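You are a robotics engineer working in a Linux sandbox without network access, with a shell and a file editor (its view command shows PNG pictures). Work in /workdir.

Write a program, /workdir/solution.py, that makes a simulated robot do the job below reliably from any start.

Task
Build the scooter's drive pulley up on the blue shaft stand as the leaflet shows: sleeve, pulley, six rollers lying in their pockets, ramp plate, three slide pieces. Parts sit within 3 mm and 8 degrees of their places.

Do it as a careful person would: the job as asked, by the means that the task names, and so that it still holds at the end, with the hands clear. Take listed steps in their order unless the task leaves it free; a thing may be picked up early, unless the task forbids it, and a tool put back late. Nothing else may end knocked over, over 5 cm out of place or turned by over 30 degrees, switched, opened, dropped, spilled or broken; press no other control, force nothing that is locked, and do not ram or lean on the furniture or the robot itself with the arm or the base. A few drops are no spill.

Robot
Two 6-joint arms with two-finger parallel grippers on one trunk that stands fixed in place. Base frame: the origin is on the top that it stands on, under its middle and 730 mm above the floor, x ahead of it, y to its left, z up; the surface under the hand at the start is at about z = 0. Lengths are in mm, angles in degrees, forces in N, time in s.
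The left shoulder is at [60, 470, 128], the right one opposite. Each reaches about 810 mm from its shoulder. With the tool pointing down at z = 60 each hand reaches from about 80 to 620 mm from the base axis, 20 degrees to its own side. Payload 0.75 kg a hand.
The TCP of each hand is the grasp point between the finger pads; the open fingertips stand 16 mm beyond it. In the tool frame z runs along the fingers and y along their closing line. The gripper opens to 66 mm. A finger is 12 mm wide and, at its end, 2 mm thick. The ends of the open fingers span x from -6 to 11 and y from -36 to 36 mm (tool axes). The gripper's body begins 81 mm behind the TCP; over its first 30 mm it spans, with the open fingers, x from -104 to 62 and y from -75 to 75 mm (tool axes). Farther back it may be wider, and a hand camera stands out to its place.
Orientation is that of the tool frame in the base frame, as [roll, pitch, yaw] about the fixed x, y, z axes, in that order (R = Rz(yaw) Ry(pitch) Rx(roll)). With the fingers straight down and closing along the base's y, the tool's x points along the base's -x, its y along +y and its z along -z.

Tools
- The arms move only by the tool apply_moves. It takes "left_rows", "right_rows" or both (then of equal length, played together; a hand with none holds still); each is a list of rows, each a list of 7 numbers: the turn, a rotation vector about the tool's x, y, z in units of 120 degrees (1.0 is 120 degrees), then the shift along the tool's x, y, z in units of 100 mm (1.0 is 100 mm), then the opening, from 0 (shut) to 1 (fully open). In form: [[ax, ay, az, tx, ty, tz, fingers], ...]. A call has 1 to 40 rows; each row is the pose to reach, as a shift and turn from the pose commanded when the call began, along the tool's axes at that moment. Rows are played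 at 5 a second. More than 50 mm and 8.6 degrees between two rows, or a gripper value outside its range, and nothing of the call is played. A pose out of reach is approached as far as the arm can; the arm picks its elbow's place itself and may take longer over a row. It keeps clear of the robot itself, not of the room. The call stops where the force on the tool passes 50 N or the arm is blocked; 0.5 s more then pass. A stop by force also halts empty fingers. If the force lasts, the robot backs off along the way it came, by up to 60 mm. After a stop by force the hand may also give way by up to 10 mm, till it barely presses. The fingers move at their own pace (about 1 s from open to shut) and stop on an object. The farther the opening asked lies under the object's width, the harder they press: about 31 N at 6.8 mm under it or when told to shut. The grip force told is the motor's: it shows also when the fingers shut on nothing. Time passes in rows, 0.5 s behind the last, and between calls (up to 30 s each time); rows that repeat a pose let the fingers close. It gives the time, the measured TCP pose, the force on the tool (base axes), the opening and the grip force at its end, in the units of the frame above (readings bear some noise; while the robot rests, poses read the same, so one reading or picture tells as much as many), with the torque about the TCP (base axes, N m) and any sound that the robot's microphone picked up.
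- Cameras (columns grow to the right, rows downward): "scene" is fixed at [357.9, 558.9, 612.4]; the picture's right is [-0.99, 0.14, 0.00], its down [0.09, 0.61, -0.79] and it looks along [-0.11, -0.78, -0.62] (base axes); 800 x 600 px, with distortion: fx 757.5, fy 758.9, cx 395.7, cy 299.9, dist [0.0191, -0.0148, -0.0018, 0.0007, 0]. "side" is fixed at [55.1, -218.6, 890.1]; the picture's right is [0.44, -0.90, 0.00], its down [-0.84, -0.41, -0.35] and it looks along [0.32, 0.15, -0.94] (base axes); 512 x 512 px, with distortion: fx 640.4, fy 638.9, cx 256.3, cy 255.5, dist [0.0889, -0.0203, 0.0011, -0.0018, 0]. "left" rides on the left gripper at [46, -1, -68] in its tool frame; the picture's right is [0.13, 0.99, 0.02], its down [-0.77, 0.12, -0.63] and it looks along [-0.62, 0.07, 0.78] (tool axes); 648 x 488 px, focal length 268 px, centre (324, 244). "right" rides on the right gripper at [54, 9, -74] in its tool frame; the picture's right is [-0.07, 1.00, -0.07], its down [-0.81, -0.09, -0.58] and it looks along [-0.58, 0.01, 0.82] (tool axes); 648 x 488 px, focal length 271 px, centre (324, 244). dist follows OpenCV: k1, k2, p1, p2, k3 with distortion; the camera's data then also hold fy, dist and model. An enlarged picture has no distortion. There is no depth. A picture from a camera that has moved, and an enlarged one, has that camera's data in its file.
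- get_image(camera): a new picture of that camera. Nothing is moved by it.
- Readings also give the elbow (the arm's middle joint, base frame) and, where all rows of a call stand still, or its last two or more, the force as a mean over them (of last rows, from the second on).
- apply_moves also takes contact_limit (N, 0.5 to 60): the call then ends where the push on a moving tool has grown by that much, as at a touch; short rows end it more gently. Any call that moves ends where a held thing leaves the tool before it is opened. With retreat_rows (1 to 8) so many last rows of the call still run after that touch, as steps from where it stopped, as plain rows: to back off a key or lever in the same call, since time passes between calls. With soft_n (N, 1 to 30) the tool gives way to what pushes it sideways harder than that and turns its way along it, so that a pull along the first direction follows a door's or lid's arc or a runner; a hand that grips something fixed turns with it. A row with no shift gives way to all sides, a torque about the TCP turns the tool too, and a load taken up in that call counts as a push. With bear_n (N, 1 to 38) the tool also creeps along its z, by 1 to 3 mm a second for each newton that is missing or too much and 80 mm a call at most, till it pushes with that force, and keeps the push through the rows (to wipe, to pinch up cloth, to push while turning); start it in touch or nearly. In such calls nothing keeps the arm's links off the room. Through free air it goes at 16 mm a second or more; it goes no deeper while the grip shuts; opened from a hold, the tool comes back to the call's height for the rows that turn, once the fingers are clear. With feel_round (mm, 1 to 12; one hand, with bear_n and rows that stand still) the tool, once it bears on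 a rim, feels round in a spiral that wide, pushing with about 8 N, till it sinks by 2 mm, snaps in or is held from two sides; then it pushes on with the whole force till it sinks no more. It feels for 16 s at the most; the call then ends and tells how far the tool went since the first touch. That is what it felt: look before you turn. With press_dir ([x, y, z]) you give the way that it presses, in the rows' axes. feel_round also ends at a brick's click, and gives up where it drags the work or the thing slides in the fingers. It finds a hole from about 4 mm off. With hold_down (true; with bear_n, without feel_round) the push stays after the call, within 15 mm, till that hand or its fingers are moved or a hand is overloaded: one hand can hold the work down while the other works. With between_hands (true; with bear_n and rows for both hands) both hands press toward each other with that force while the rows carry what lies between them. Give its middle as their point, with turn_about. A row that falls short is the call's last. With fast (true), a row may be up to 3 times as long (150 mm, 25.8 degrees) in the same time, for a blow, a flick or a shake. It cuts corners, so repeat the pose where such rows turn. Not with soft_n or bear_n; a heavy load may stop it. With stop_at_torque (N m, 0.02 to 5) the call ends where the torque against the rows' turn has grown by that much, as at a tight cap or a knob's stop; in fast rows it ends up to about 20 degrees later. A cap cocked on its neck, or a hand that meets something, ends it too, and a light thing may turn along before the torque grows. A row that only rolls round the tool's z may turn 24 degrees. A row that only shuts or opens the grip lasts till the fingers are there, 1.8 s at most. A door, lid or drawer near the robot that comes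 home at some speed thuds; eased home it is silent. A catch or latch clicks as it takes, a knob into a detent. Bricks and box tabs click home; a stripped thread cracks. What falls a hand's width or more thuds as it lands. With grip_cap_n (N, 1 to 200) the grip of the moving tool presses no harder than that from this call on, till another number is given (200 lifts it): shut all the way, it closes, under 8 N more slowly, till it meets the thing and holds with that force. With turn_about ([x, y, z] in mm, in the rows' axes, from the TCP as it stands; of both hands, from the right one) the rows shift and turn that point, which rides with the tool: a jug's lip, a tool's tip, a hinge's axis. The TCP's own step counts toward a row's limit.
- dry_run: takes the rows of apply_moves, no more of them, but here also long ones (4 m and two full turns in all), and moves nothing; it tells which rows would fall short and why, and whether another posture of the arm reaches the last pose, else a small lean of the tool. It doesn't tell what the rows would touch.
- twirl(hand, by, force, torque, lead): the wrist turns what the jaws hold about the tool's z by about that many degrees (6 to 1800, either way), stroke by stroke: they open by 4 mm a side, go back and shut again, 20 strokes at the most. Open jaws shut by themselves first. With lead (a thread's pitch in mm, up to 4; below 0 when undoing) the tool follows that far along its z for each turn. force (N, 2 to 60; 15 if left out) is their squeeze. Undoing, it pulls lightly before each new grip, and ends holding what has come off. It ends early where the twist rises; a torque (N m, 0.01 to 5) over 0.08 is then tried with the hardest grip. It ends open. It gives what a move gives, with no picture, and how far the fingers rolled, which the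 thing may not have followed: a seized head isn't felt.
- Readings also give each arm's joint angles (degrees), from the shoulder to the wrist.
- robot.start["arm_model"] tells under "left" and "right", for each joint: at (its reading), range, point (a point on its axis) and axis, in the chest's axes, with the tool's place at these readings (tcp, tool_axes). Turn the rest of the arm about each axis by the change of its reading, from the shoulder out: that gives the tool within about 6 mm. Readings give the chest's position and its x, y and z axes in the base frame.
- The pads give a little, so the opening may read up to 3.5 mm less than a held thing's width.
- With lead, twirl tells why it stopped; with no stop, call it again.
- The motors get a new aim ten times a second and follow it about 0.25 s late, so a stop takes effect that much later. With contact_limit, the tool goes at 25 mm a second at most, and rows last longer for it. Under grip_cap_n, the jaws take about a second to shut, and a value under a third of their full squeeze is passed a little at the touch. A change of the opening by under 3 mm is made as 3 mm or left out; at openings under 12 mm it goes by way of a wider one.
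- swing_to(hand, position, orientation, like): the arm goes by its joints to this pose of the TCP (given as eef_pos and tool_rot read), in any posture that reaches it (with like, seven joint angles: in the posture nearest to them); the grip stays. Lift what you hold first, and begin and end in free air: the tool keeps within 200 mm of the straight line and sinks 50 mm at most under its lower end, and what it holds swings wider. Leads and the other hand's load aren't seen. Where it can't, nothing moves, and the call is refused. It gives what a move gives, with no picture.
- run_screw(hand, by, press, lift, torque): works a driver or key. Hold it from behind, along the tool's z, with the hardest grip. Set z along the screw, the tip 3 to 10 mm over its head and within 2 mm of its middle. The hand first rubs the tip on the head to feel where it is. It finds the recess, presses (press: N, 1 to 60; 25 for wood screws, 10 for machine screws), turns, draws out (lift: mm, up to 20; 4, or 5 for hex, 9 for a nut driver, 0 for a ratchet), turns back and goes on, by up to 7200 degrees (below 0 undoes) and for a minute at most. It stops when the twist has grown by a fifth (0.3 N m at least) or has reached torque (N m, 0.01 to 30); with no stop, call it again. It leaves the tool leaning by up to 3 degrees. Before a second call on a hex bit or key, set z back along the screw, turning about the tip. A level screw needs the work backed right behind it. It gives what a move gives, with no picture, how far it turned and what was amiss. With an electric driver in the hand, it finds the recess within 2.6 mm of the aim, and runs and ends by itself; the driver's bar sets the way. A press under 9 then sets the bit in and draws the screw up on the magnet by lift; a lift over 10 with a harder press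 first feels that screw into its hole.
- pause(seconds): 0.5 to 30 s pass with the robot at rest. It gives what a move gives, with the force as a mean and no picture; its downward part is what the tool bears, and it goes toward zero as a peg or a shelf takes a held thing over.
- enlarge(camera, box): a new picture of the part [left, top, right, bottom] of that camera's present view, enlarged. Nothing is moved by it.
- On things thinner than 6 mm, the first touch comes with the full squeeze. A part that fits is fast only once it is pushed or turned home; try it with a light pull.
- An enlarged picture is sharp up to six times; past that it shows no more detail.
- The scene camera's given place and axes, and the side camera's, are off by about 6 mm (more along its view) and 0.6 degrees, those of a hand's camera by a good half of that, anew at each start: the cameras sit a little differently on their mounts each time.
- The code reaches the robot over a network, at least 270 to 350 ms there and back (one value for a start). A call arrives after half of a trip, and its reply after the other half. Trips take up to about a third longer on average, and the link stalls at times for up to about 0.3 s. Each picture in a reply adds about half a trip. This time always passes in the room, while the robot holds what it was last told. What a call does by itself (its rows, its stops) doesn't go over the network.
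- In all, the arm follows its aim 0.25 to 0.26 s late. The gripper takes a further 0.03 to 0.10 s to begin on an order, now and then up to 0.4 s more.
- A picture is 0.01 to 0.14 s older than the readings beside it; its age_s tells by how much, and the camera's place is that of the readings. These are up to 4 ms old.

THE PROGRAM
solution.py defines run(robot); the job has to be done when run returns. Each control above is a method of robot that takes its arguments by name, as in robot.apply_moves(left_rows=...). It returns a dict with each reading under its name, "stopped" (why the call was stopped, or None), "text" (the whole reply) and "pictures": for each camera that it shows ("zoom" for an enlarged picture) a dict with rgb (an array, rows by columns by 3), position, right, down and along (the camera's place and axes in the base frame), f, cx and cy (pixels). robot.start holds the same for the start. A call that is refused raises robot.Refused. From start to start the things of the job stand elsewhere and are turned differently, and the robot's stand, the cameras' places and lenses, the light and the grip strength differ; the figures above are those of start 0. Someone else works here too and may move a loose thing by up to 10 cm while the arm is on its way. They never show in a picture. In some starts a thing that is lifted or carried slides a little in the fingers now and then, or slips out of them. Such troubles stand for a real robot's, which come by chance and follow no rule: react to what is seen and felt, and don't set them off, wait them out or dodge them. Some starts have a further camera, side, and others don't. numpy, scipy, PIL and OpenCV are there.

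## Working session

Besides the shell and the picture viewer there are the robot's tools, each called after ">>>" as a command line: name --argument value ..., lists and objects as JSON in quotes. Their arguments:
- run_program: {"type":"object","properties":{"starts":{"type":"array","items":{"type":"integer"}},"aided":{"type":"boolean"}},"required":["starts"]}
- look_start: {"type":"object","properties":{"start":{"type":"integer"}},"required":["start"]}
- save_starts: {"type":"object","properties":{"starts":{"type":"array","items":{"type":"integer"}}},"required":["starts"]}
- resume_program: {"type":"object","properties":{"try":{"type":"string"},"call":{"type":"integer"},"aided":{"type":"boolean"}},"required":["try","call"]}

Start 0 reads:
time: 0.0
left_eef_pos: [284.8, 43.1, 269.8]
left_tool_rot: [178.8, -0.7, 179.5]
left_force: [0.7, -0.3, 0.0]
left_ft_torque: [0.03, -0.02, -0.01]
left_gripper_width: 65.9
left_grasp_force: 0.0
left_joint angles: [62.2, 33.0, 0.0, 32.9, 0.1, 115.5, 61.7]
left_elbow: [160.1, 281.0, 347.1]
right_eef_pos: [383.9, -292.3, 219.3]
right_tool_rot: [-179.3, -1.1, -179.9]
right_force: [-0.5, 0.9, 0.7]
right_ft_torque: [0.0, -0.01, -0.02]
right_gripper_width: 65.9
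right_grasp_force: 0.0
right_joint angles: [28.8, 2.8, 0.0, 88.4, -0.1, 90.2, 28.6]
right_elbow: [125.1, -433.9, 425.0]
chest position: [-0.0, 0.1, 127.9]
chest axes: [[1.0, -0.0002, 0.0], [0.0002, 1.0, 0.0], [0.0, 0.0, 1.0]]
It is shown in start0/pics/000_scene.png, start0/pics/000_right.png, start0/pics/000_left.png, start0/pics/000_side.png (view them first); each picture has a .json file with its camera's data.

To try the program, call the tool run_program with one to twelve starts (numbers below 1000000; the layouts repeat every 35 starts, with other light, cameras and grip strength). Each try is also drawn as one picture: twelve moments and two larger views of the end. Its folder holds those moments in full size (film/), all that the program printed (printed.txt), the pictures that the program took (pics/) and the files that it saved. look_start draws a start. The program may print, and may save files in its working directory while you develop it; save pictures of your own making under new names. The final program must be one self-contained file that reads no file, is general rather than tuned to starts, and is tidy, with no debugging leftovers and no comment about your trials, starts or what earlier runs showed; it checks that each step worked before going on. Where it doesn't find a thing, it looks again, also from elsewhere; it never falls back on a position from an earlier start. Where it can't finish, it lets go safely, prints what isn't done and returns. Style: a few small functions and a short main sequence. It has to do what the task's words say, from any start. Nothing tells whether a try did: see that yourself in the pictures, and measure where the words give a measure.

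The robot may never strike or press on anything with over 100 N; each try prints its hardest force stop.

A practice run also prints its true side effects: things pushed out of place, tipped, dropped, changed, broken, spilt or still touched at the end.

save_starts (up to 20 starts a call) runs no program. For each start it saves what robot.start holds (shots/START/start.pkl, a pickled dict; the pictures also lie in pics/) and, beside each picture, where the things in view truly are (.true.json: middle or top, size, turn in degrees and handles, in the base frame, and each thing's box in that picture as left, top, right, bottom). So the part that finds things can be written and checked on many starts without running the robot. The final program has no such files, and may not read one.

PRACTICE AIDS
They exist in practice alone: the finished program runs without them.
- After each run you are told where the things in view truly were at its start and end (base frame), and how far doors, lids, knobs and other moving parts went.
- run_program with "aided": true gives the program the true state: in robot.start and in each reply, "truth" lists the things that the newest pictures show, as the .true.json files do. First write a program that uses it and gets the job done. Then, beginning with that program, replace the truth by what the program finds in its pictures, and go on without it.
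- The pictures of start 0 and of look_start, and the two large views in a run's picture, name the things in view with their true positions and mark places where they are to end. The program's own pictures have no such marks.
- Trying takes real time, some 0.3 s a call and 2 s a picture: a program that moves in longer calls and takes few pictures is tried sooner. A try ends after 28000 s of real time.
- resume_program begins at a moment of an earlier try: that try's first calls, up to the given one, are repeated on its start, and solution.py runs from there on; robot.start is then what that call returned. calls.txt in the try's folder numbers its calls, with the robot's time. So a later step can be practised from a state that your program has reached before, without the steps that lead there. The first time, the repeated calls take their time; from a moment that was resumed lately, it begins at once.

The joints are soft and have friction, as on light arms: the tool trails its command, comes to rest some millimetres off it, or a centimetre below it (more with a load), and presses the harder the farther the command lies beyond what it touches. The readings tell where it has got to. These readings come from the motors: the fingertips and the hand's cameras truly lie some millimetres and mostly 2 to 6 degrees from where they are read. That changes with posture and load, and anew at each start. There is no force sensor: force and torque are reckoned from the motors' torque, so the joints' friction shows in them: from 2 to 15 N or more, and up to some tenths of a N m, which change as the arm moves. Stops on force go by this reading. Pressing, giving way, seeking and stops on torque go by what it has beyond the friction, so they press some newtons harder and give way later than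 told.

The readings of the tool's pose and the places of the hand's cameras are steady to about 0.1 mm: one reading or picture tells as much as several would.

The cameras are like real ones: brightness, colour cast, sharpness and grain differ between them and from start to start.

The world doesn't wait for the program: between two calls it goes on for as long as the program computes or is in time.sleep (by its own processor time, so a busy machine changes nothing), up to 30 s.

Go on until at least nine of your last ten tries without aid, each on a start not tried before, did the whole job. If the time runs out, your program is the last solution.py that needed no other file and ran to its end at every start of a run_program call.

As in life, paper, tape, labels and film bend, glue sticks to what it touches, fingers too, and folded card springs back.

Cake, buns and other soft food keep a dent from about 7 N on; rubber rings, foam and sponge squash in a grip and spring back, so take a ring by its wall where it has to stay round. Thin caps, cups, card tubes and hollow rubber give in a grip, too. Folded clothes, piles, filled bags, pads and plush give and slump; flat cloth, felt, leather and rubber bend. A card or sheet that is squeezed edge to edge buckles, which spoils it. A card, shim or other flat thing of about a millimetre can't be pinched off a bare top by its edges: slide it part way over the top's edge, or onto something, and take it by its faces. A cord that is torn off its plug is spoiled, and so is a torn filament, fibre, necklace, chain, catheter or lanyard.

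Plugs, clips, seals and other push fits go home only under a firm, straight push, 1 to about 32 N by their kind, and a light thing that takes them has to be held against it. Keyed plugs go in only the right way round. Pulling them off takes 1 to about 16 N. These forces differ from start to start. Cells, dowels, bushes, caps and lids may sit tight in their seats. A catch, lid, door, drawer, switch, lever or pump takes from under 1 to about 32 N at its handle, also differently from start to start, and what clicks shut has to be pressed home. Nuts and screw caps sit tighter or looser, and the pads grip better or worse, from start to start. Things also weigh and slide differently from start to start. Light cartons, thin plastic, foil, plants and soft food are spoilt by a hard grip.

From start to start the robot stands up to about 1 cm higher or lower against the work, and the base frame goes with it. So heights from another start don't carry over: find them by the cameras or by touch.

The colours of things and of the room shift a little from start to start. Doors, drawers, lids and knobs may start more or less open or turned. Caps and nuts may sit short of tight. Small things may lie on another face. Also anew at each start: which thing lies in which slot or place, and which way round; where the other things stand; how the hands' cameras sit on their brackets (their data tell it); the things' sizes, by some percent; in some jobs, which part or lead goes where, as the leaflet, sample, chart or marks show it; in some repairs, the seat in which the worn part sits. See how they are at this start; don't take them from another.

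```bash
cd /workdir; ls -laR . | head -50; cat start0/pics/*.json; nproc; free -g; python3 -c "import cv2, scipy, numpy; print(cv2.__version__, scipy.__version__, numpy.__version__)"; pip list 2>/dev/null
```

```text
.:
total 16
drwxr-xr-x  4 agent agent 4096 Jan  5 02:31 .
drwxr-xr-x 22 root  root  4096 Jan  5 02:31 ..
drwxr-xr-x  2 agent agent 4096 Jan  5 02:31 pics
drwxr-xr-x  3 agent agent 4096 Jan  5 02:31 start0

./pics:
total 8
drwxr-xr-x 2 agent agent 4096 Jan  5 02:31 .
drwxr-xr-x 4 agent agent 4096 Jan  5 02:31 ..

./start0:
total 12
drwxr-xr-x 3 agent agent 4096 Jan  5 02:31 .
drwxr-xr-x 4 agent agent 4096 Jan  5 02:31 ..
drwxr-xr-x 2 agent agent 4096 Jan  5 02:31 pics

./start0/pics:
total 1916
drwxr-xr-x 2 agent agent   4096 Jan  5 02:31 .
drwxr-xr-x 3 agent agent   4096 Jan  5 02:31 ..
-rw-r--r-- 1 agent agent    192 Jan  1  1970 000_left.json
-rw-r--r-- 1 agent agent 471943 Jan  1  1970 000_left.png
-rw-r--r-- 1 agent agent    195 Jan  1  1970 000_right.json
-rw-r--r-- 1 agent agent 451559 Jan  1  1970 000_right.png
-rw-r--r-- 1 agent agent    274 Jan  1  1970 000_scene.json
-rw-r--r-- 1 agent agent 606433 Jan  1  1970 000_scene.png
-rw-r--r-- 1 agent agent    272 Jan  1  1970 000_side.json
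-rw-r--r-- 1 agent agent 397124 Jan  1  1970 000_side.png
{"position": [240.5, 40.6, 337.3], "right": [-0.1232, 0.9924, 0.0006], "down": [0.779, 0.0963, 0.6196], "along": [0.6148, 0.0769, -0.7849], "f": 268.1, "cx": 324.0, "cy": 244.0, "age_s": 0.05}{"position": [331.0, -280.9, 293.6], "right": [0.0651, 0.9966, 0.0513], "down": [0.8231, -0.0827, 0.5617], "along": [0.564, 0.0057, -0.8258], "f": 271.2, "cx": 324.0, "cy": 244.0, "age_s": 0.033}{"position": [357.9, 558.9, 612.4], "right": [-0.9905, 0.1377, 0.0], "down": [0.0851, 0.6123, -0.7861], "along": [-0.1082, -0.7786, -0.6182], "f": 757.5, "cx": 395.7, "cy": 299.9, "fy": 758.9, "dist": [0.0191, -0.0148, -0.0018, 0.0007, 0], "model": "radial", "age_s": 0.076}{"position": [55.1, -218.6, 890.1], "right": [0.4381, -0.8989, 0.0], "down": [-0.8415, -0.4101, -0.3516], "along": [0.3161, 0.154, -0.9361], "f": 640.4, "cx": 256.3, "cy": 255.5, "fy": 638.9, "dist": [0.0889, -0.0203, 0.0011, -0.0018, 0], "model": "radial", "age_s": 0.07}2
               total        used        free      shared  buff/cache   available
Mem:               3           0           3           0           0           3
Swap:              0           0           0
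4.12.0 1.16.1 2.3.5
```

View /workdir/start0/pics/000_scene.png

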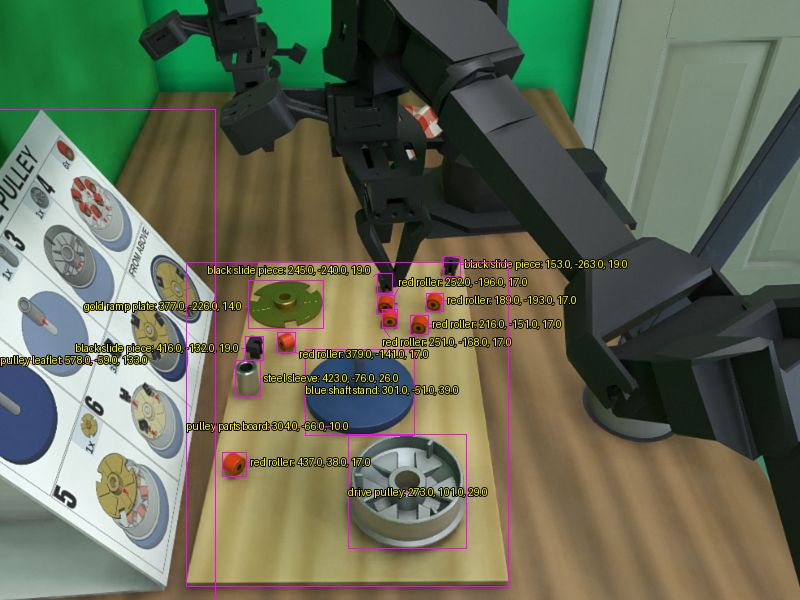

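View /workdir/start0/pics/000_right.png

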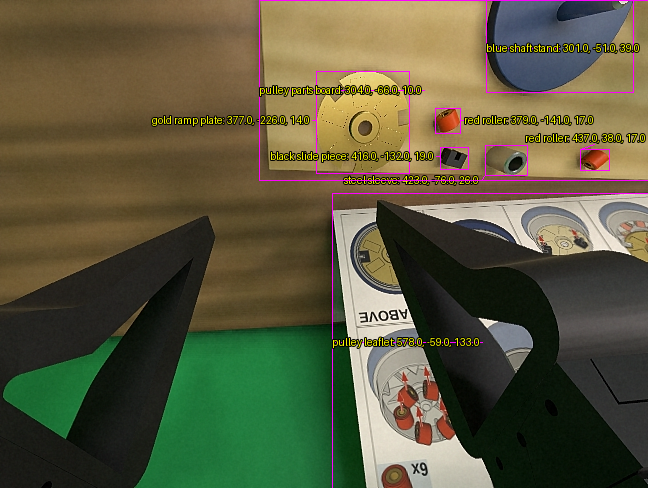

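View /workdir/start0/pics/000_left.png

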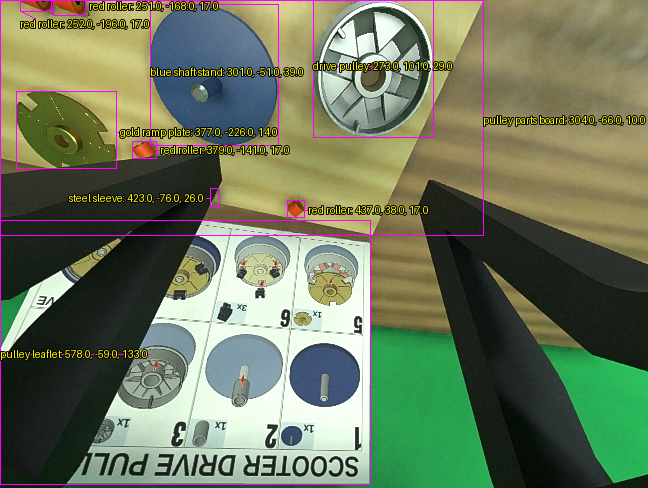

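View /workdir/start0/pics/000_side.png

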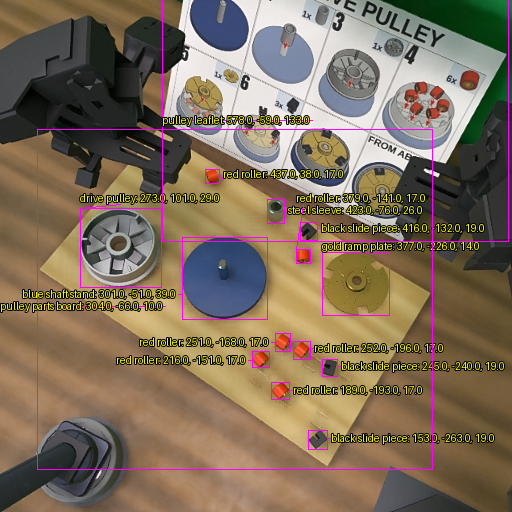

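>>> save_starts --starts '[0,1,2,3,4,5,6,7,8,9,10,11,12,13,14,15,16,17,18,19]'

```text
shots/0: start.pkl, pics/000_scene.true.json, pics/000_right.true.json, pics/000_left.true.json, pics/000_side.true.json
shots/1: start.pkl, pics/000_scene.true.json, pics/000_right.true.json, pics/000_left.true.json, pics/000_side.true.json
shots/2: start.pkl, pics/000_scene.true.json, pics/000_right.true.json, pics/000_left.true.json, pics/000_side.true.json
shots/3: start.pkl, pics/000_scene.true.json, pics/000_right.true.json, pics/000_left.true.json, pics/000_side.true.json
shots/4: start.pkl, pics/000_scene.true.json, pics/000_right.true.json, pics/000_left.true.json, pics/000_side.true.json
shots/5: start.pkl, pics/000_scene.true.json, pics/000_right.true.json, pics/000_left.true.json, pics/000_side.true.json
shots/6: start.pkl, pics/000_scene.true.json, pics/000_right.true.json, pics/000_left.true.json, pics/000_side.true.json
shots/7: start.pkl, pics/000_scene.true.json, pics/000_right.true.json, pics/000_left.true.json, pics/000_side.true.json
shots/8: start.pkl, pics/000_scene.true.json, pics/000_right.true.json, pics/000_left.true.json, pics/000_side.true.json
shots/9: start.pkl, pics/000_scene.true.json, pics/000_right.true.json, pics/000_left.true.json, pics/000_side.true.json
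shots/10: start.pkl, pics/000_scene.true.json, pics/000_right.true.json, pics/000_left.true.json, pics/000_side.true.json
shots/11: start.pkl, pics/000_scene.true.json, pics/000_right.true.json, pics/000_left.true.json, pics/000_side.true.json
shots/12: start.pkl, pics/000_scene.true.json, pics/000_right.true.json, pics/000_left.true.json, pics/000_side.true.json
shots/13: start.pkl, pics/000_scene.true.json, pics/000_right.true.json, pics/000_left.true.json, pics/000_side.true.json
shots/14: start.pkl, pics/000_scene.true.json, pics/000_right.true.json, pics/000_left.true.json, pics/000_side.true.json
shots/15: start.pkl, pics/000_scene.true.json, pics/000_right.true.json, pics/000_left.true.json, pics/000_side.true.json
shots/16: start.pkl, pics/000_scene.true.json, pics/000_right.true.json, pics/000_left.true.json, pics/000_side.true.json
shots/17: start.pkl, pics/000_scene.true.json, pics/000_right.true.json, pics/000_left.true.json, pics/000_side.true.json
shots/18: start.pkl, pics/000_scene.true.json, pics/000_right.true.json, pics/000_left.true.json, pics/000_side.true.json
shots/19: start.pkl, pics/000_scene.true.json, pics/000_right.true.json, pics/000_left.true.json, pics/000_side.true.json
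```

```bash
cd /workdir; ls -R shots/0 shots/1; cat shots/0/pics/000_side.true.json; echo; python3 -c "
import pickle
s=pickle.load(open('shots/0/start.pkl','rb'))
for k,v in s.items():
    if k=='pictures':
        for c,p in v.items(): print(c,{a:(b if a!='rgb' else b.shape) for a,b in p.items()})
    else: print(k,':',v)
"
```

```text
shots/0:
pics
start.pkl

shots/0/pics:
000_left.json
000_left.png
000_left.true.json
000_right.json
000_right.png
000_right.true.json
000_scene.json
000_scene.png
000_scene.true.json
000_side.json
000_side.png
000_side.true.json

shots/1:
pics
start.pkl

shots/1/pics:
000_left.json
000_left.png
000_left.true.json
000_right.json
000_right.png
000_right.true.json
000_scene.json
000_scene.png
000_scene.true.json
000_side.json
000_side.png
000_side.true.json
{"time_s": 0.0, "things": [{"name": "blue shaft stand", "centre": [301.0, -51.0, 39.0], "size": [122.0, 122.0, 63.0], "yaw": -99.0, "tilt": 0, "foot_top_z": [8.0, 71.0], "box": [182, 237, 267, 319]}, {"name": "steel sleeve", "centre": [423.0, -76.0, 26.0], "size": [24.0, 24.0, 35.0], "yaw": 135.0, "tilt": 0, "foot_top_z": [8.0, 43.0], "box": [267, 199, 284, 223]}, {"name": "drive pulley", "centre": [273.0, 101.0, 29.0], "size": [113.0, 113.0, 43.0], "yaw": 112.0, "tilt": 0, "foot_top_z": [8.0, 51.0], "box": [80, 208, 161, 287]}, {"name": "gold ramp plate", "centre": [377.0, -226.0, 14.0], "size": [94.0, 95.0, 13.0], "yaw": 96.0, "tilt": 0, "foot_top_z": [8.0, 21.0], "box": [322, 252, 389, 315]}, {"name": "red roller", "centre": [251.0, -168.0, 17.0], "size": [19.0, 19.0, 15.0], "yaw": 172.0, "tilt": 90, "foot_top_z": [8.0, 27.0], "box": [275, 333, 290, 351]}, {"name": "red roller", "centre": [252.0, -196.0, 17.0], "size": [19.0, 19.0, 15.0], "yaw": 166.0, "tilt": 90, "foot_top_z": [8.0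, 27.0], "box": [293, 341, 310, 359]}, {"name": "red roller", "centre": [437.0, 38.0, 17.0], "size": [19.0, 19.0, 15.0], "yaw": 47.0, "tilt": 90, "foot_top_z": [8.0, 27.0], "box": [205, 169, 219, 183]}, {"name": "red roller", "centre": [216.0, -151.0, 17.0], "size": [19.0, 19.0, 15.0], "yaw": 159.0, "tilt": 90, "foot_top_z": [8.0, 27.0], "box": [252, 351, 269, 367]}, {"name": "red roller", "centre": [189.0, -193.0, 17.0], "size": [19.0, 19.0, 15.0], "yaw": 157.0, "tilt": 90, "foot_top_z": [8.0, 27.0], "box": [271, 382, 289, 399]}, {"name": "red roller", "centre": [379.0, -141.0, 17.0], "size": [19.0, 19.0, 15.0], "yaw": -61.0, "tilt": 90, "foot_top_z": [8.0, 27.0], "box": [296, 249, 310, 263]}, {"name": "black slide piece", "centre": [416.0, -132.0, 19.0], "size": [15.0, 20.0, 23.0], "yaw": 161.0, "tilt": 0, "foot_top_z": [8.0, 30.0], "box": [300, 222, 317, 240]}, {"name": "black slide piece", "centre": [245.0, -240.0, 19.0], "size": [15.0, 20.0, 23.0], "yaw": 98.0, "tilt": 0, "foot_top_z": [8.0, 30.0], "box": [322, 359, 337, 376]}, {"name": "black slide piece", "centre": [153.0, -263.0, 19.0], "size": [15.0, 20.0, 23.0], "yaw": 65.0, "tilt": 0, "foot_top_z": [8.0, 30.0], "box": [308, 430, 327, 449]}, {"name": "pulley parts board", "centre": [304.0, -66.0, 10.0], "size": [490.0, 284.0, 20.0], "yaw": -98.0, "tilt": 0, "foot_top_z": [0.0, 20.0], "box": [37, 129, 432, 469]}, {"name": "pulley leaflet", "centre": [578.0, -59.0, 133.0], "size": [420.0, 193.0, 265.0], "yaw": -94.0, "tilt": 0, "foot_top_z": [0.0, 265.0], "box": [162, -3, 508, 241]}]}
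stopped : None
text : time: 0.0
left_eef_pos: [284.8, 43.1, 269.8]
left_tool_rot: [178.8, -0.7, 179.5]
left_force: [0.7, -0.3, 0.0]
left_ft_torque: [0.03, -0.02, -0.01]
left_gripper_width: 65.9
left_grasp_force: 0.0
left_joint angles: [62.2, 33.0, 0.0, 32.9, 0.1, 115.5, 61.7]
left_elbow: [160.1, 281.0, 347.1]
right_eef_pos: [383.9, -292.3, 219.3]
right_tool_rot: [-179.3, -1.1, -179.9]
right_force: [-0.5, 0.9, 0.7]
right_ft_torque: [0.0, -0.01, -0.02]
right_gripper_width: 65.9
right_grasp_force: 0.0
right_joint angles: [28.8, 2.8, 0.0, 88.4, -0.1, 90.2, 28.6]
right_elbow: [125.1, -433.9, 425.0]
chest position: [-0.0, 0.1, 127.9]
chest axes: [[1.0, -0.0002, 0.0], [0.0002, 1.0, 0.0], [0.0, 0.0, 1.0]]
time : 0.0
left_eef_pos : [284.8, 43.1, 269.8]
left_tool_rot : [178.8, -0.7, 179.5]
left_force : [0.7, -0.3, 0.0]
left_ft_torque : [0.03, -0.02, -0.01]
left_gripper_width : 65.9
left_grasp_force : 0.0
left_joint angles : [62.2, 33.0, 0.0, 32.9, 0.1, 115.5, 61.7]
left_elbow : [160.1, 281.0, 347.1]
right_eef_pos : [383.9, -292.3, 219.3]
right_tool_rot : [-179.3, -1.1, -179.9]
right_force : [-0.5, 0.9, 0.7]
right_ft_torque : [0.0, -0.01, -0.02]
right_gripper_width : 65.9
right_grasp_force : 0.0
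right_joint angles : [28.8, 2.8, 0.0, 88.4, -0.1, 90.2, 28.6]
right_elbow : [125.1, -433.9, 425.0]
chest position : [-0.0, 0.1, 127.9]
chest axes : [[1.0, -0.0002, 0.0], [0.0002, 1.0, 0.0], [0.0, 0.0, 1.0]]
scene {'position': array([357.9, 558.9, 612.4]), 'right': array([-0.9905,  0.1377,  0.    ]), 'down': array([ 0.0851,  0.6123, -0.7861]), 'along': array([-0.1082, -0.7786, -0.6182]), 'f': 757.5, 'cx': 395.7, 'cy': 299.9, 'fy': 758.9, 'dist': array([ 0.0191, -0.0148, -0.0018,  0.0007,  0.    ]), 'model': 'radial', 'age_s': 0.076, 'rgb': (600, 800, 3)}
right {'position': array([ 331. , -280.9,  293.6]), 'right': array([0.0651, 0.9966, 0.0513]), 'down': array([ 0.8231, -0.0827,  0.5617]), 'along': array([ 0.564 ,  0.0057, -0.8258]), 'f': 271.2, 'cx': 324.0, 'cy': 244.0, 'age_s': 0.033, 'rgb': (488, 648, 3)}
left {'position': array([240.5,  40.6, 337.3]), 'right': array([-1.232e-01,  9.924e-01,  6.000e-04]), 'down': array([0.779 , 0.0963, 0.6196]), 'along': array([ 0.6148,  0.0769, -0.7849]), 'f': 268.1, 'cx': 324.0, 'cy': 244.0, 'age_s': 0.05, 'rgb': (488, 648, 3)}
side {'position': array([  55.1, -218.6,  890.1]), 'right': array([ 0.4381, -0.8989,  0.    ]), 'down': array([-0.8415, -0.4101, -0.3516]), 'along': array([ 0.3161,  0.154 , -0.9361]), 'f': 640.4, 'cx': 256.3, 'cy': 255.5, 'fy': 638.9, 'dist': array([ 0.0889, -0.0203,  0.0011, -0.0018,  0.    ]), 'model': 'radial', 'age_s': 0.07, 'rgb': (512, 512, 3)}
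arm_model : {'left': {'at': [62.19, 33.01, 0.0, 32.9, 0.07, 115.51, 61.68], 'range': [[-175.0, 175.0], [-104.0, 70.0], [0.0, 0.0], [2.0, 178.0], [-175.0, 175.0], [-105.0, 126.0], [-175.0, 175.0]], 'point': [[60.0, 470.0, -48.0], [60.0, 470.0, 0.0], [60.0, 470.0, 0.0], [159.6, 281.3, 219.2], [244.8, 119.8, 300.8], [287.3, 39.1, 341.6], [286.0, 41.3, 236.9]], 'axis': [[0.0, 0.0, -1.0], [0.8845, 0.4666, 0.0], [0.0, 0.0, 0.0], [0.8845, 0.4666, 0.0], [-0.426, 0.8074, -0.4082], [0.8847, 0.4661, -0.0012], [0.0125, -0.0213, 0.9997]], 'slides': [False, False, False, False, False, False, False], 'tcp': [284.9, 43.3, 142.0], 'tool_axes': [[-0.9999, 0.0084, 0.0119], [0.0087, 0.9997, 0.0212], [-0.0117, 0.0213, -0.9997]]}, 'right': {'at': [28.8, 2.77, 0.0, 88.36, -0.06, 90.16, 28.61], 'range': [[-175.0, 175.0], [-104.0, 70.0], [0.0, 0.0], [2.0, 178.0], [-175.0, 175.0], [-105.0, 126.0], [-175.0, 175.0]], 'point': [[60.0, -470.0, -48.0], [60.0, -470.0, 0.0], [60.0, -470.0, 0.0], [124.8, -434.4, 296.8], [300.1, -338.0, 292.8], [387.7, -289.9, 290.9], [385.7, -291.1, 186.1]], 'axis': [[0.0, 0.0, 1.0], [-0.4817, 0.8763, 0.0], [0.0, 0.0, 0.0], [-0.4817, 0.8763, 0.0], [0.8762, 0.4816, -0.0198], [-0.4817, 0.8763, -0.001], [-0.0194, -0.0118, -0.9997]], 'slides': [False, False, False, False, False, False, False], 'tcp': [383.9, -292.2, 91.2], 'tool_axes': [[-0.9998, -0.0024, 0.0186], [-0.0026, 0.9999, -0.0118], [-0.0186, -0.0118, -0.9998]]}}
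```

```bash
cd /workdir; cat > /tmp/a.py <<'E'
import pickle,json,glob
import numpy as np, cv2
for i in range(20):
    s=pickle.load(open(f'shots/{i}/start.pkl','rb'))
    T={}
    for f in glob.glob(f'shots/{i}/pics/*.true.json'):
        for t in json.load(open(f))['things']:
            T[(t['name'],tuple(t.get('centre',t.get('top'))))]=t
    print('==',i,list(s['pictures']),s['left_eef_pos'],s['right_eef_pos'],s['pictures']['scene']['position'], s['pictures'].get('side',{}).get('position'))
    for k,t in sorted(T.items()):
        print('   ',k,t['size'],t['yaw'],t['tilt'],t['foot_top_z'])
E
python3 /tmp/a.py | head -90; python3 /tmp/a.py | grep ==
```

```text
== 0 ['scene', 'right', 'left', 'side'] [284.8, 43.1, 269.8] [383.9, -292.3, 219.3] [357.9 558.9 612.4] [  55.1 -218.6  890.1]
    ('black slide piece', (153.0, -263.0, 19.0)) [15.0, 20.0, 23.0] 65.0 0 [8.0, 30.0]
    ('black slide piece', (245.0, -240.0, 19.0)) [15.0, 20.0, 23.0] 98.0 0 [8.0, 30.0]
    ('black slide piece', (416.0, -132.0, 19.0)) [15.0, 20.0, 23.0] 161.0 0 [8.0, 30.0]
    ('blue shaft stand', (301.0, -51.0, 39.0)) [122.0, 122.0, 63.0] -99.0 0 [8.0, 71.0]
    ('drive pulley', (273.0, 101.0, 29.0)) [113.0, 113.0, 43.0] 112.0 0 [8.0, 51.0]
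    ('gold ramp plate', (377.0, -226.0, 14.0)) [94.0, 95.0, 13.0] 96.0 0 [8.0, 21.0]
    ('pulley leaflet', (578.0, -59.0, 133.0)) [420.0, 193.0, 265.0] -94.0 0 [0.0, 265.0]
    ('pulley parts board', (304.0, -66.0, 10.0)) [490.0, 284.0, 20.0] -98.0 0 [0.0, 20.0]
    ('red roller', (189.0, -193.0, 17.0)) [19.0, 19.0, 15.0] 157.0 90 [8.0, 27.0]
    ('red roller', (216.0, -151.0, 17.0)) [19.0, 19.0, 15.0] 159.0 90 [8.0, 27.0]
    ('red roller', (251.0, -168.0, 17.0)) [19.0, 19.0, 15.0] 172.0 90 [8.0, 27.0]
    ('red roller', (252.0, -196.0, 17.0)) [19.0, 19.0, 15.0] 166.0 90 [8.0, 27.0]
    ('red roller', (379.0, -141.0, 17.0)) [19.0, 19.0, 15.0] -61.0 90 [8.0, 27.0]
    ('red roller', (437.0, 38.0, 17.0)) [19.0, 19.0, 15.0] 47.0 90 [8.0, 27.0]
    ('steel sleeve', (423.0, -76.0, 26.0)) [24.0, 24.0, 35.0] 135.0 0 [8.0, 43.0]
== 1 ['scene', 'right', 'left', 'side'] [336.5, 103.7, 216.5] [334.1, -110.5, 216.5] [-261.   371.8  774.8] [  59.3 -139.7  948.1]
    ('black slide piece', (295.0, 266.0, 18.0)) [15.0, 19.0, 22.0] 125.0 0 [7.0, 29.0]
    ('black slide piece', (316.0, 153.0, 18.0)) [15.0, 19.0, 22.0] -110.0 0 [7.0, 29.0]
    ('black slide piece', (356.0, 182.0, 18.0)) [15.0, 19.0, 22.0] 107.0 0 [7.0, 29.0]
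    ('blue shaft stand', (196.0, 80.0, 38.0)) [120.0, 120.0, 62.0] -136.0 0 [7.0, 69.0]
    ('drive pulley', (211.0, 265.0, 28.0)) [111.0, 111.0, 43.0] -80.0 0 [7.0, 49.0]
    ('gold ramp plate', (372.0, -118.0, 13.0)) [93.0, 94.0, 13.0] 46.0 0 [7.0, 19.0]
    ('pulley leaflet', (528.0, 75.0, 131.0)) [420.0, 193.0, 265.0] -83.0 0 [-1.0, 264.0]
    ('pulley parts board', (247.0, 42.0, 9.0)) [484.0, 281.0, 19.0] -83.0 0 [-1.0, 18.0]
    ('red roller', (161.0, -61.0, 16.0)) [19.0, 19.0, 15.0] -166.0 90 [6.0, 26.0]
    ('red roller', (169.0, -123.0, 16.0)) [19.0, 19.0, 15.0] 2.0 90 [7.0, 26.0]
    ('red roller', (178.0, -155.0, 16.0)) [19.0, 19.0, 15.0] -162.0 90 [7.0, 26.0]
    ('red roller', (221.0, -69.0, 16.0)) [19.0, 19.0, 15.0] -170.0 90 [7.0, 26.0]
    ('red roller', (227.0, -117.0, 16.0)) [19.0, 19.0, 15.0] -173.0 90 [7.0, 26.0]
    ('red roller', (233.0, -165.0, 16.0)) [19.0, 19.0, 15.0] -173.0 90 [7.0, 26.0]
    ('steel sleeve', (380.0, -13.0, 24.0)) [23.0, 23.0, 35.0] 69.0 0 [7.0, 41.0]
== 2 ['scene', 'right', 'left', 'side'] [333.0, 114.1, 215.7] [315.0, -158.1, 217.2] [ 530.9 -641.3  335.1] [-158.9  264.6 1243.5]
    ('black slide piece', (253.0, -41.0, 17.0)) [14.0, 19.0, 22.0] 93.0 0 [6.0, 28.0]
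    ('black slide piece', (370.0, -77.0, 17.0)) [14.0, 19.0, 22.0] -117.0 0 [6.0, 28.0]
    ('black slide piece', (467.0, 200.0, 17.0)) [14.0, 19.0, 22.0] -150.0 0 [6.0, 28.0]
    ('blue shaft stand', (323.0, 51.0, 37.0)) [118.0, 118.0, 61.0] -100.0 0 [6.0, 67.0]
    ('drive pulley', (315.0, 283.0, 27.0)) [109.0, 109.0, 42.0] 45.0 0 [6.0, 48.0]
    ('gold ramp plate', (444.0, -68.0, 13.0)) [91.0, 92.0, 12.0] 112.0 0 [6.0, 19.0]
    ('pulley leaflet', (628.0, 89.0, 131.0)) [420.0, 193.0, 265.0] -86.0 0 [-1.0, 264.0]
    ('pulley parts board', (341.0, 69.0, 8.0)) [474.0, 275.0, 19.0] -86.0 0 [-1.0, 18.0]
    ('red roller', (256.0, -89.0, 16.0)) [19.0, 19.0, 14.0] -168.0 90 [6.0, 25.0]
    ('red roller', (259.0, -130.0, 16.0)) [19.0, 19.0, 14.0] -174.0 90 [6.0, 25.0]
    ('red roller', (313.0, -85.0, 16.0)) [19.0, 19.0, 14.0] 3.0 90 [6.0, 25.0]
    ('red roller', (316.0, -132.0, 16.0)) [19.0, 19.0, 14.0] 3.0 90 [6.0, 25.0]
    ('red roller', (322.0, -54.0, 16.0)) [19.0, 19.0, 14.0] -7.0 90 [6.0, 25.0]
    ('red roller', (377.0, 126.0, 16.0)) [19.0, 19.0, 14.0] -67.0 90 [6.0, 25.0]
    ('steel sleeve', (412.0, 269.0, 23.0)) [23.0, 23.0, 34.0] -102.0 0 [6.0, 41.0]
== 3 ['scene', 'right', 'left', 'side'] [344.5, 72.4, 211.1] [340.7, -241.4, 251.8] [-284.2  499.6  566.8] [ 40.  -23.7 959.7]
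    ('black slide piece', (325.0, 210.0, 12.0)) [14.0, 19.0, 22.0] 109.0 0 [2.0, 23.0]
    ('black slide piece', (403.0, -174.0, 12.0)) [14.0, 19.0, 22.0] -39.0 0 [2.0, 23.0]
    ('black slide piece', (422.0, -189.0, 5.0)) [14.0, 19.0, 22.0] 93.0 0 [-6.0, 16.0]
    ('blue shaft stand', (252.0, -15.0, 32.0)) [117.0, 117.0, 60.0] -90.0 0 [2.0, 62.0]
    ('drive pulley', (197.0, 160.0, 22.0)) [108.0, 108.0, 41.0] 135.0 0 [2.0, 43.0]
    ('gold ramp plate', (386.0, -36.0, 8.0)) [91.0, 91.0, 12.0] -84.0 0 [2.0, 14.0]
    ('pulley leaflet', (542.0, 45.0, 127.0)) [420.0, 193.0, 265.0] -85.0 0 [-6.0, 259.0]
    ('pulley parts board', (260.0, 10.0, 3.0)) [471.0, 273.0, 19.0] -85.0 0 [-6.0, 13.0]
    ('red roller', (176.0, -109.0, 11.0)) [18.0, 18.0, 14.0] 8.0 90 [1.0, 20.0]
    ('red roller', (178.0, -148.0, 11.0)) [18.0, 18.0, 14.0] 5.0 90 [2.0, 20.0]
    ('red roller', (182.0, -195.0, 11.0)) [18.0, 18.0, 14.0] 5.0 90 [2.0, 20.0]
    ('red roller', (231.0, -96.0, 11.0)) [18.0, 18.0, 14.0] 5.0 90 [2.0, 20.0]
    ('red roller', (238.0, -184.0, 11.0)) [18.0, 18.0, 14.0] -1.0 90 [2.0, 20.0]
    ('red roller', (251.0, -125.0, 11.0)) [18.0, 18.0, 14.0] 18.0 90 [2.0, 20.0]
    ('steel sleeve', (354.0, 90.0, 19.0)) [23.0, 23.0, 34.0] -62.0 0 [2.0, 35.0]
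== 4 ['scene', 'right', 'left', 'side'] [303.6, 181.8, 247.6] [325.1, -134.7, 213.6] [-374.3 -740.9  712.1] [ 21.2  98.5 917.1]
    ('black slide piece', (169.0, -191.0, 14.0)) [14.0, 19.0, 22.0] 84.0 0 [3.0, 25.0]
    ('black slide piece', (329.0, 246.0, 14.0)) [14.0, 19.0, 22.0] -155.0 0 [3.0, 25.0]
    ('black slide piece', (400.0, 2.0, 14.0)) [14.0, 19.0, 22.0] 138.0 0 [3.0, 25.0]
    ('blue shaft stand', (265.0, 10.0, 34.0)) [119.0, 119.0, 61.0] -93.0 0 [3.0, 65.0]
    ('drive pulley', (228.0, 178.0, 24.0)) [110.0, 110.0, 42.0] -38.0 0 [3.0, 45.0]
    ('gold ramp plate', (412.0, -110.0, 9.0)) [93.0, 93.0, 12.0] -69.0 0 [3.0, 16.0]
    ('pulley leaflet', (568.0, 30.0, 128.0)) [420.0, 193.0, 265.0] -88.0 0 [-4.0, 261.0]
    ('pulley parts board', (286.0, 22.0, 5.0)) [480.0, 278.0, 19.0] -88.0 0 [-4.0, 15.0]
    ('red roller', (194.0, -135.0, 13.0)) [19.0, 19.0, 14.0] 2.0 90 [3.0, 22.0]
    ('red roller', (199.0, -65.0, 13.0)) [19.0, 19.0, 14.0] -12.0 90 [3.0, 22.0]
    ('red roller', (250.0, -69.0, 13.0)) [19.0, 19.0, 14.0] -19.0 90 [3.0, 22.0]
    ('red roller', (252.0, -171.0, 13.0)) [19.0, 19.0, 14.0] -160.0 90 [3.0, 22.0]
    ('red roller', (252.0, -133.0, 13.0)) [19.0, 19.0, 14.0] 2.0 90 [3.0, 22.0]
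    ('red roller', (333.0, 208.0, 13.0)) [19.0, 19.0, 14.0] -24.0 90 [3.0, 22.0]
    ('steel sleeve', (409.0, 145.0, 20.0)) [23.0, 23.0, 35.0] -17.0 0 [3.0, 38.0]
== 5 ['scene', 'right', 'left', 'side'] [333.4, 113.3, 216.8] [364.8, -201.3, 217.9] [-57.5  80.4 912.9] [ 88.3 755.1 461.1]
    ('black slide piece', (386.0, 109.0, 18.0)) [15.0, 20.0, 23.0] -148.0 0 [7.0, 29.0]
    ('black slide piece', (434.0, 213.0, 18.0)) [15.0, 20.0, 23.0] -18.0 0 [7.0, 29.0]
    ('black slide piece', (502.0, 129.0, 10.0)) [15.0, 20.0, 23.0] -117.0 0 [-1.0, 22.0]
    ('blue shaft stand', (318.0, 0.0, 38.0)) [122.0, 122.0, 63.0] -86.0 0 [7.0, 70.0]
    ('drive pulley', (333.0, 233.0, 29.0)) [113.0, 113.0, 43.0] 156.0 3 [4.0, 54.0]
    ('gold ramp plate', (426.0, -193.0, 13.0)) [95.0, 96.0, 13.0] -40.0 0 [7.0, 20.0]
    ('pulley leaflet', (620.0, 2.0, 132.0)) [420.0, 193.0, 265.0] -94.0 0 [-1.0, 264.0]
    ('pulley parts board', (337.0, 20.0, 9.0)) [493.0, 286.0, 20.0] -94.0 0 [-1.0, 19.0]
    ('red roller', (225.0, -180.0, 16.0)) [19.0, 19.0, 15.0] 0.0 90 [7.0, 26.0]
== 0 ['scene', 'right', 'left', 'side'] [284.8, 43.1, 269.8] [383.9, -292.3, 219.3] [357.9 558.9 612.4] [  55.1 -218.6  890.1]
== 1 ['scene', 'right', 'left', 'side'] [336.5, 103.7, 216.5] [334.1, -110.5, 216.5] [-261.   371.8  774.8] [  59.3 -139.7  948.1]
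== 2 ['scene', 'right', 'left', 'side'] [333.0, 114.1, 215.7] [315.0, -158.1, 217.2] [ 530.9 -641.3  335.1] [-158.9  264.6 1243.5]
== 3 ['scene', 'right', 'left', 'side'] [344.5, 72.4, 211.1] [340.7, -241.4, 251.8] [-284.2  499.6  566.8] [ 40.  -23.7 959.7]
== 4 ['scene', 'right', 'left', 'side'] [303.6, 181.8, 247.6] [325.1, -134.7, 213.6] [-374.3 -740.9  712.1] [ 21.2  98.5 917.1]
== 5 ['scene', 'right', 'left', 'side'] [333.4, 113.3, 216.8] [364.8, -201.3, 217.9] [-57.5  80.4 912.9] [ 88.3 755.1 461.1]
== 6 ['scene', 'right', 'left', 'side'] [337.7, 99.4, 210.5] [350.7, -273.5, 257.3] [-227.3 -447.2  609.7] [134.6  49.5 973.5]
== 7 ['scene', 'right', 'left', 'side'] [326.3, 135.3, 217.2] [357.9, -214.5, 218.7] [-178.4 -429.7  638.9] [410.3  -4.2 954.3]
== 8 ['scene', 'right', 'left', 'side'] [273.5, 94.4, 273.6] [369.4, -192.2, 210.9] [268.1 662.  659.5] [ 12.7 -60.3 915.7]
== 9 ['scene', 'right', 'left', 'side'] [349.0, 48.9, 209.1] [287.0, -207.0, 315.5] [-170.8 -393.2  739.2] [398.7  40.9 961.4]
== 10 ['scene', 'right', 'left', 'side'] [332.5, 116.5, 207.4] [373.9, -260.9, 208.5] [ -1.  364.9 823.7] [ 333.4 -226.5  932.5]
== 11 ['scene', 'right', 'left', 'side'] [320.4, 148.0, 257.5] [326.2, -131.9, 215.8] [-246.6  533.9  591.1] [ 19.8   8.7 955.8]
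== 12 ['scene', 'right', 'left', 'side'] [347.0, 59.7, 207.8] [320.8, -267.4, 247.2] [ -24.1 -469.9  748.9] [ -34.1   50.6 1285.2]
== 13 ['scene', 'right', 'left', 'side'] [346.7, 66.4, 238.6] [366.2, -199.4, 211.9] [-167.5 -455.2  641.2] [-187.9  -14.  1251.3]
== 14 ['scene', 'right', 'left', 'side'] [307.3, 174.5, 246.2] [332.1, -115.5, 209.7] [339.4 726.  638.5] [108.3  75.3 976.4]
== 15 ['scene', 'right', 'left', 'side'] [346.5, 61.1, 210.7] [338.0, -244.1, 213.3] [357.5 664.7 583.2] [ 92.  -95.3 952.7]
== 16 ['scene', 'right', 'left', 'side'] [347.1, 56.8, 210.8] [351.6, -310.1, 288.6] [  21.2 -426.2  841.4] [206.7 779.1 307.9]
== 17 ['scene', 'right', 'left', 'side'] [283.5, 53.8, 262.0] [344.5, -237.2, 260.8] [-379.8  467.6  623. ] [-51.6 -48.2 990.1]
== 18 ['scene', 'right', 'left', 'side'] [347.3, 55.0, 211.9] [405.8, -268.7, 214.2] [386.4 663.9 607.3] [ -30.8  152.9 1305. ]
== 19 ['scene', 'right', 'left', 'side'] [327.0, 133.6, 251.3] [327.5, -128.4, 212.3] [ 163.9 -265.5  887.6] [-250.9 -458.8  455.1]Traceback (most recent call last):
  File "/tmp/a.py", line 11, in <module>
    print('   ',k,t['size'],t['yaw'],t['tilt'],t['foot_top_z'])
    ~~~~~^^^^^^^^^^^^^^^^^^^^^^^^^^^^^^^^^^^^^^^^^^^^^^^^^^^^^^
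BrokenPipeError: [Errno 32] Broken pipe
```

```bash
cd /workdir; mkdir -p v; python3 -c "
import cv2,numpy as np
ims=[cv2.resize(cv2.imread(f'shots/{i}/pics/000_scene.png'),(480,360),interpolation=cv2.INTER_AREA) for i in range(12)]
cv2.imwrite('v/a.png',np.vstack([np.hstack(ims[i*4:i*4+4]) for i in range(3)]))
"
```

```text
(no output)
```

View /workdir/v/a.png

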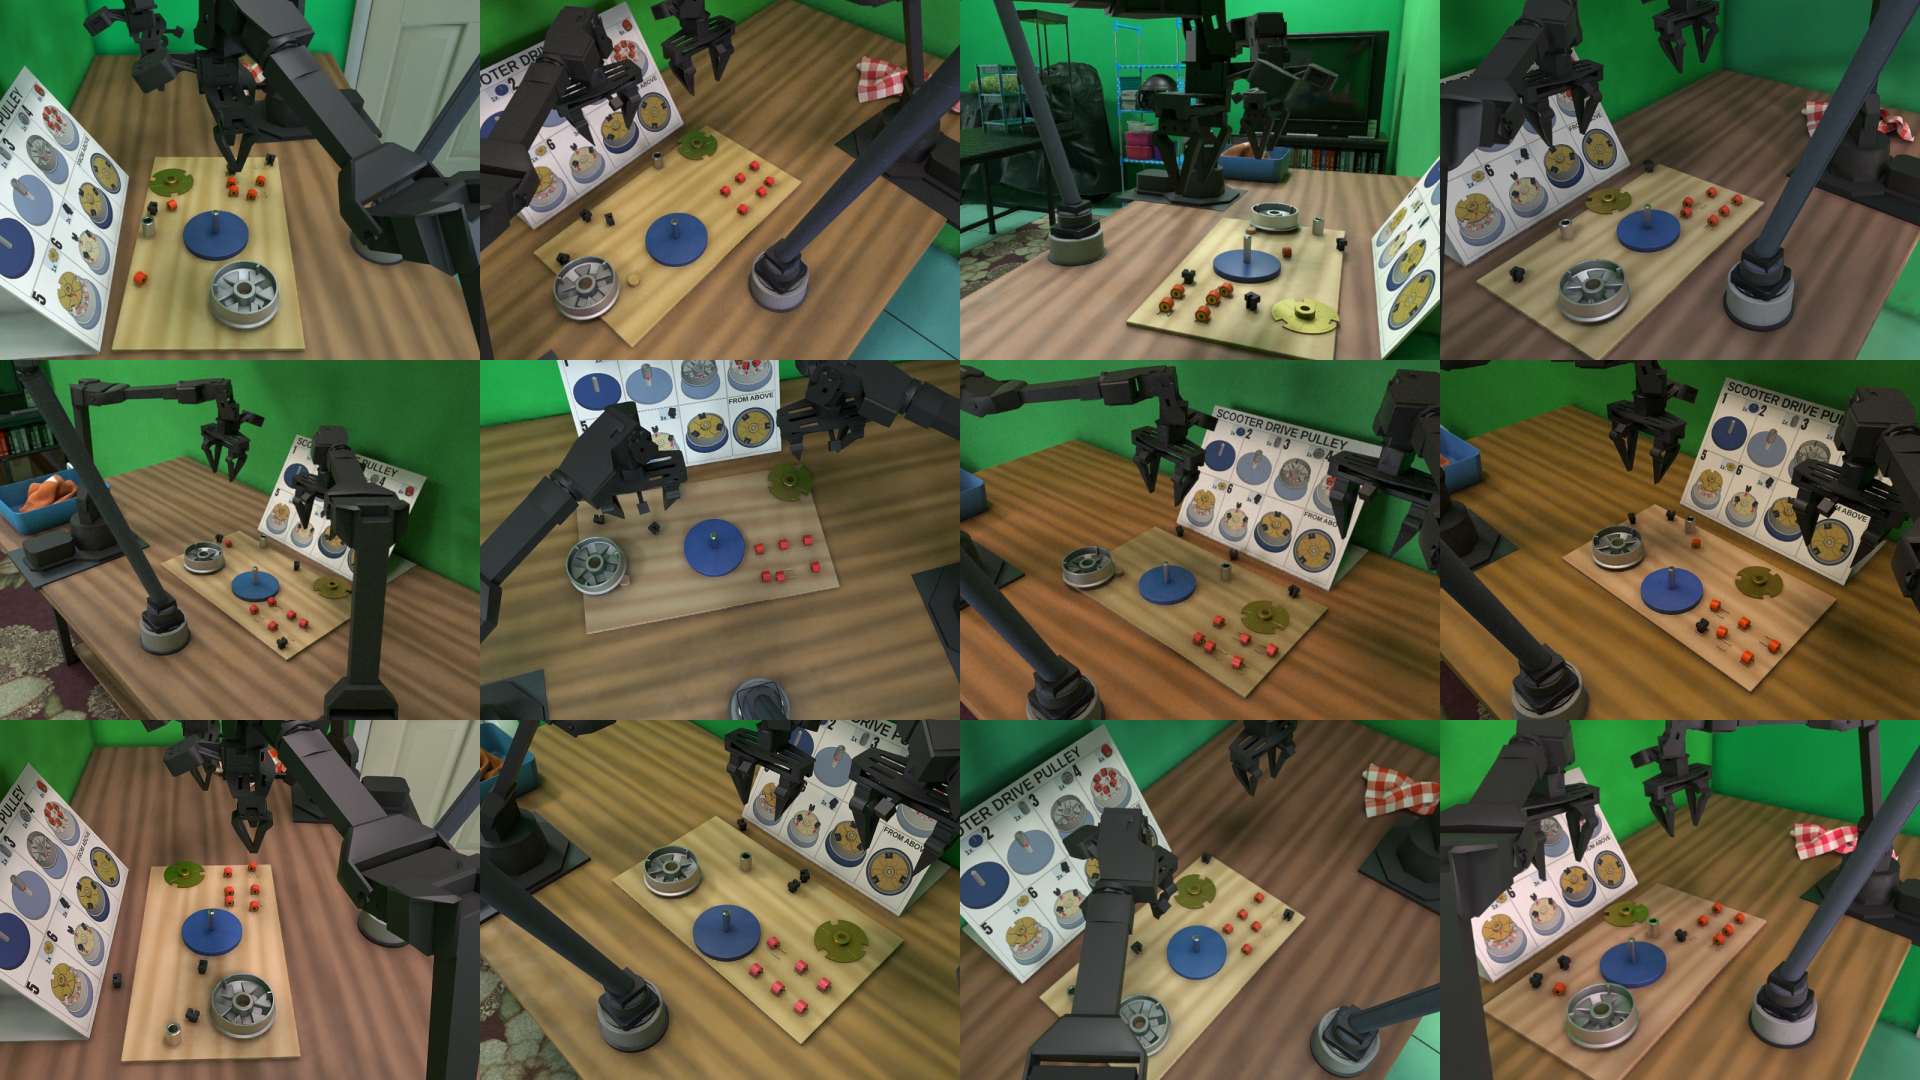

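>>> save_starts --starts '[20,21,22,23,24,25,26,27,28,29,30,31,32,33,34,35,36,70,71]'

```text
shots/20: start.pkl, pics/000_scene.true.json, pics/000_right.true.json, pics/000_left.true.json, pics/000_side.true.json
shots/21: start.pkl, pics/000_scene.true.json, pics/000_right.true.json, pics/000_left.true.json, pics/000_side.true.json
shots/22: start.pkl, pics/000_scene.true.json, pics/000_right.true.json, pics/000_left.true.json, pics/000_side.true.json
shots/23: start.pkl, pics/000_scene.true.json, pics/000_right.true.json, pics/000_left.true.json, pics/000_side.true.json
shots/24: start.pkl, pics/000_scene.true.json, pics/000_right.true.json, pics/000_left.true.json, pics/000_side.true.json
shots/25: start.pkl, pics/000_scene.true.json, pics/000_right.true.json, pics/000_left.true.json, pics/000_side.true.json
shots/26: start.pkl, pics/000_scene.true.json, pics/000_right.true.json, pics/000_left.true.json, pics/000_side.true.json
shots/27: start.pkl, pics/000_scene.true.json, pics/000_right.true.json, pics/000_left.true.json, pics/000_side.true.json
shots/28: start.pkl, pics/000_scene.true.json, pics/000_right.true.json, pics/000_left.true.json, pics/000_side.true.json
shots/29: start.pkl, pics/000_scene.true.json, pics/000_right.true.json, pics/000_left.true.json, pics/000_side.true.json
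shots/30: start.pkl, pics/000_scene.true.json, pics/000_right.true.json, pics/000_left.true.json, pics/000_side.true.json
shots/31: start.pkl, pics/000_scene.true.json, pics/000_right.true.json, pics/000_left.true.json, pics/000_side.true.json
shots/32: start.pkl, pics/000_scene.true.json, pics/000_right.true.json, pics/000_left.true.json, pics/000_side.true.json
shots/33: start.pkl, pics/000_scene.true.json, pics/000_right.true.json, pics/000_left.true.json, pics/000_side.true.json
shots/34: start.pkl, pics/000_scene.true.json, pics/000_right.true.json, pics/000_left.true.json, pics/000_side.true.json
shots/35: start.pkl, pics/000_scene.true.json, pics/000_right.true.json, pics/000_left.true.json, pics/000_side.true.json
shots/36: start.pkl, pics/000_scene.true.json, pics/000_right.true.json, pics/000_left.true.json, pics/000_side.true.json
shots/70: start.pkl, pics/000_scene.true.json, pics/000_right.true.json, pics/000_left.true.json, pics/000_side.true.json
shots/71: start.pkl, pics/000_scene.true.json, pics/000_right.true.json, pics/000_left.true.json, pics/000_side.true.json
```

```bash
cd /workdir; cat > solution.py <<'E'
import numpy as np, pickle
def run(robot):
    out=[]
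    for cam,box in [('side',[160,0,340,170]),('side',[300,0,500,200]),('side',[230,90,410,230]),('side',[75,203,165,293]),('side',[310,240,400,330]),('side',[255,320,345,410]),('scene',[340,425,475,555]),('scene',[215,270,345,400]),('scene',[300,330,420,440]),('scene',[350,240,470,350]),('right',[400,90,540,195])]:
        r=robot.enlarge(camera=cam,box=box)
        print(r['text'], {k:(v if k!='rgb' else v.shape) for k,v in r['pictures']['zoom'].items()}, list(r))
    r=robot.get_image(camera='left'); print(r['text'],list(r))
    r=robot.apply_moves(left_rows=[[0,0,0,0,0,0.1,1]]); print(r['text'],list(r), list(r['pictures']))
    print(r.get('truth'))
    r=robot.pause(seconds=0.5); print(r['text'],list(r))
    r=robot.dry_run(left_rows=[[0,0,0,-5,0,0.1,1]]); print(r['text'],list(r))
    print([a for a in dir(robot) if not a.startswith('_')])
E
```

```text
(no output)
```

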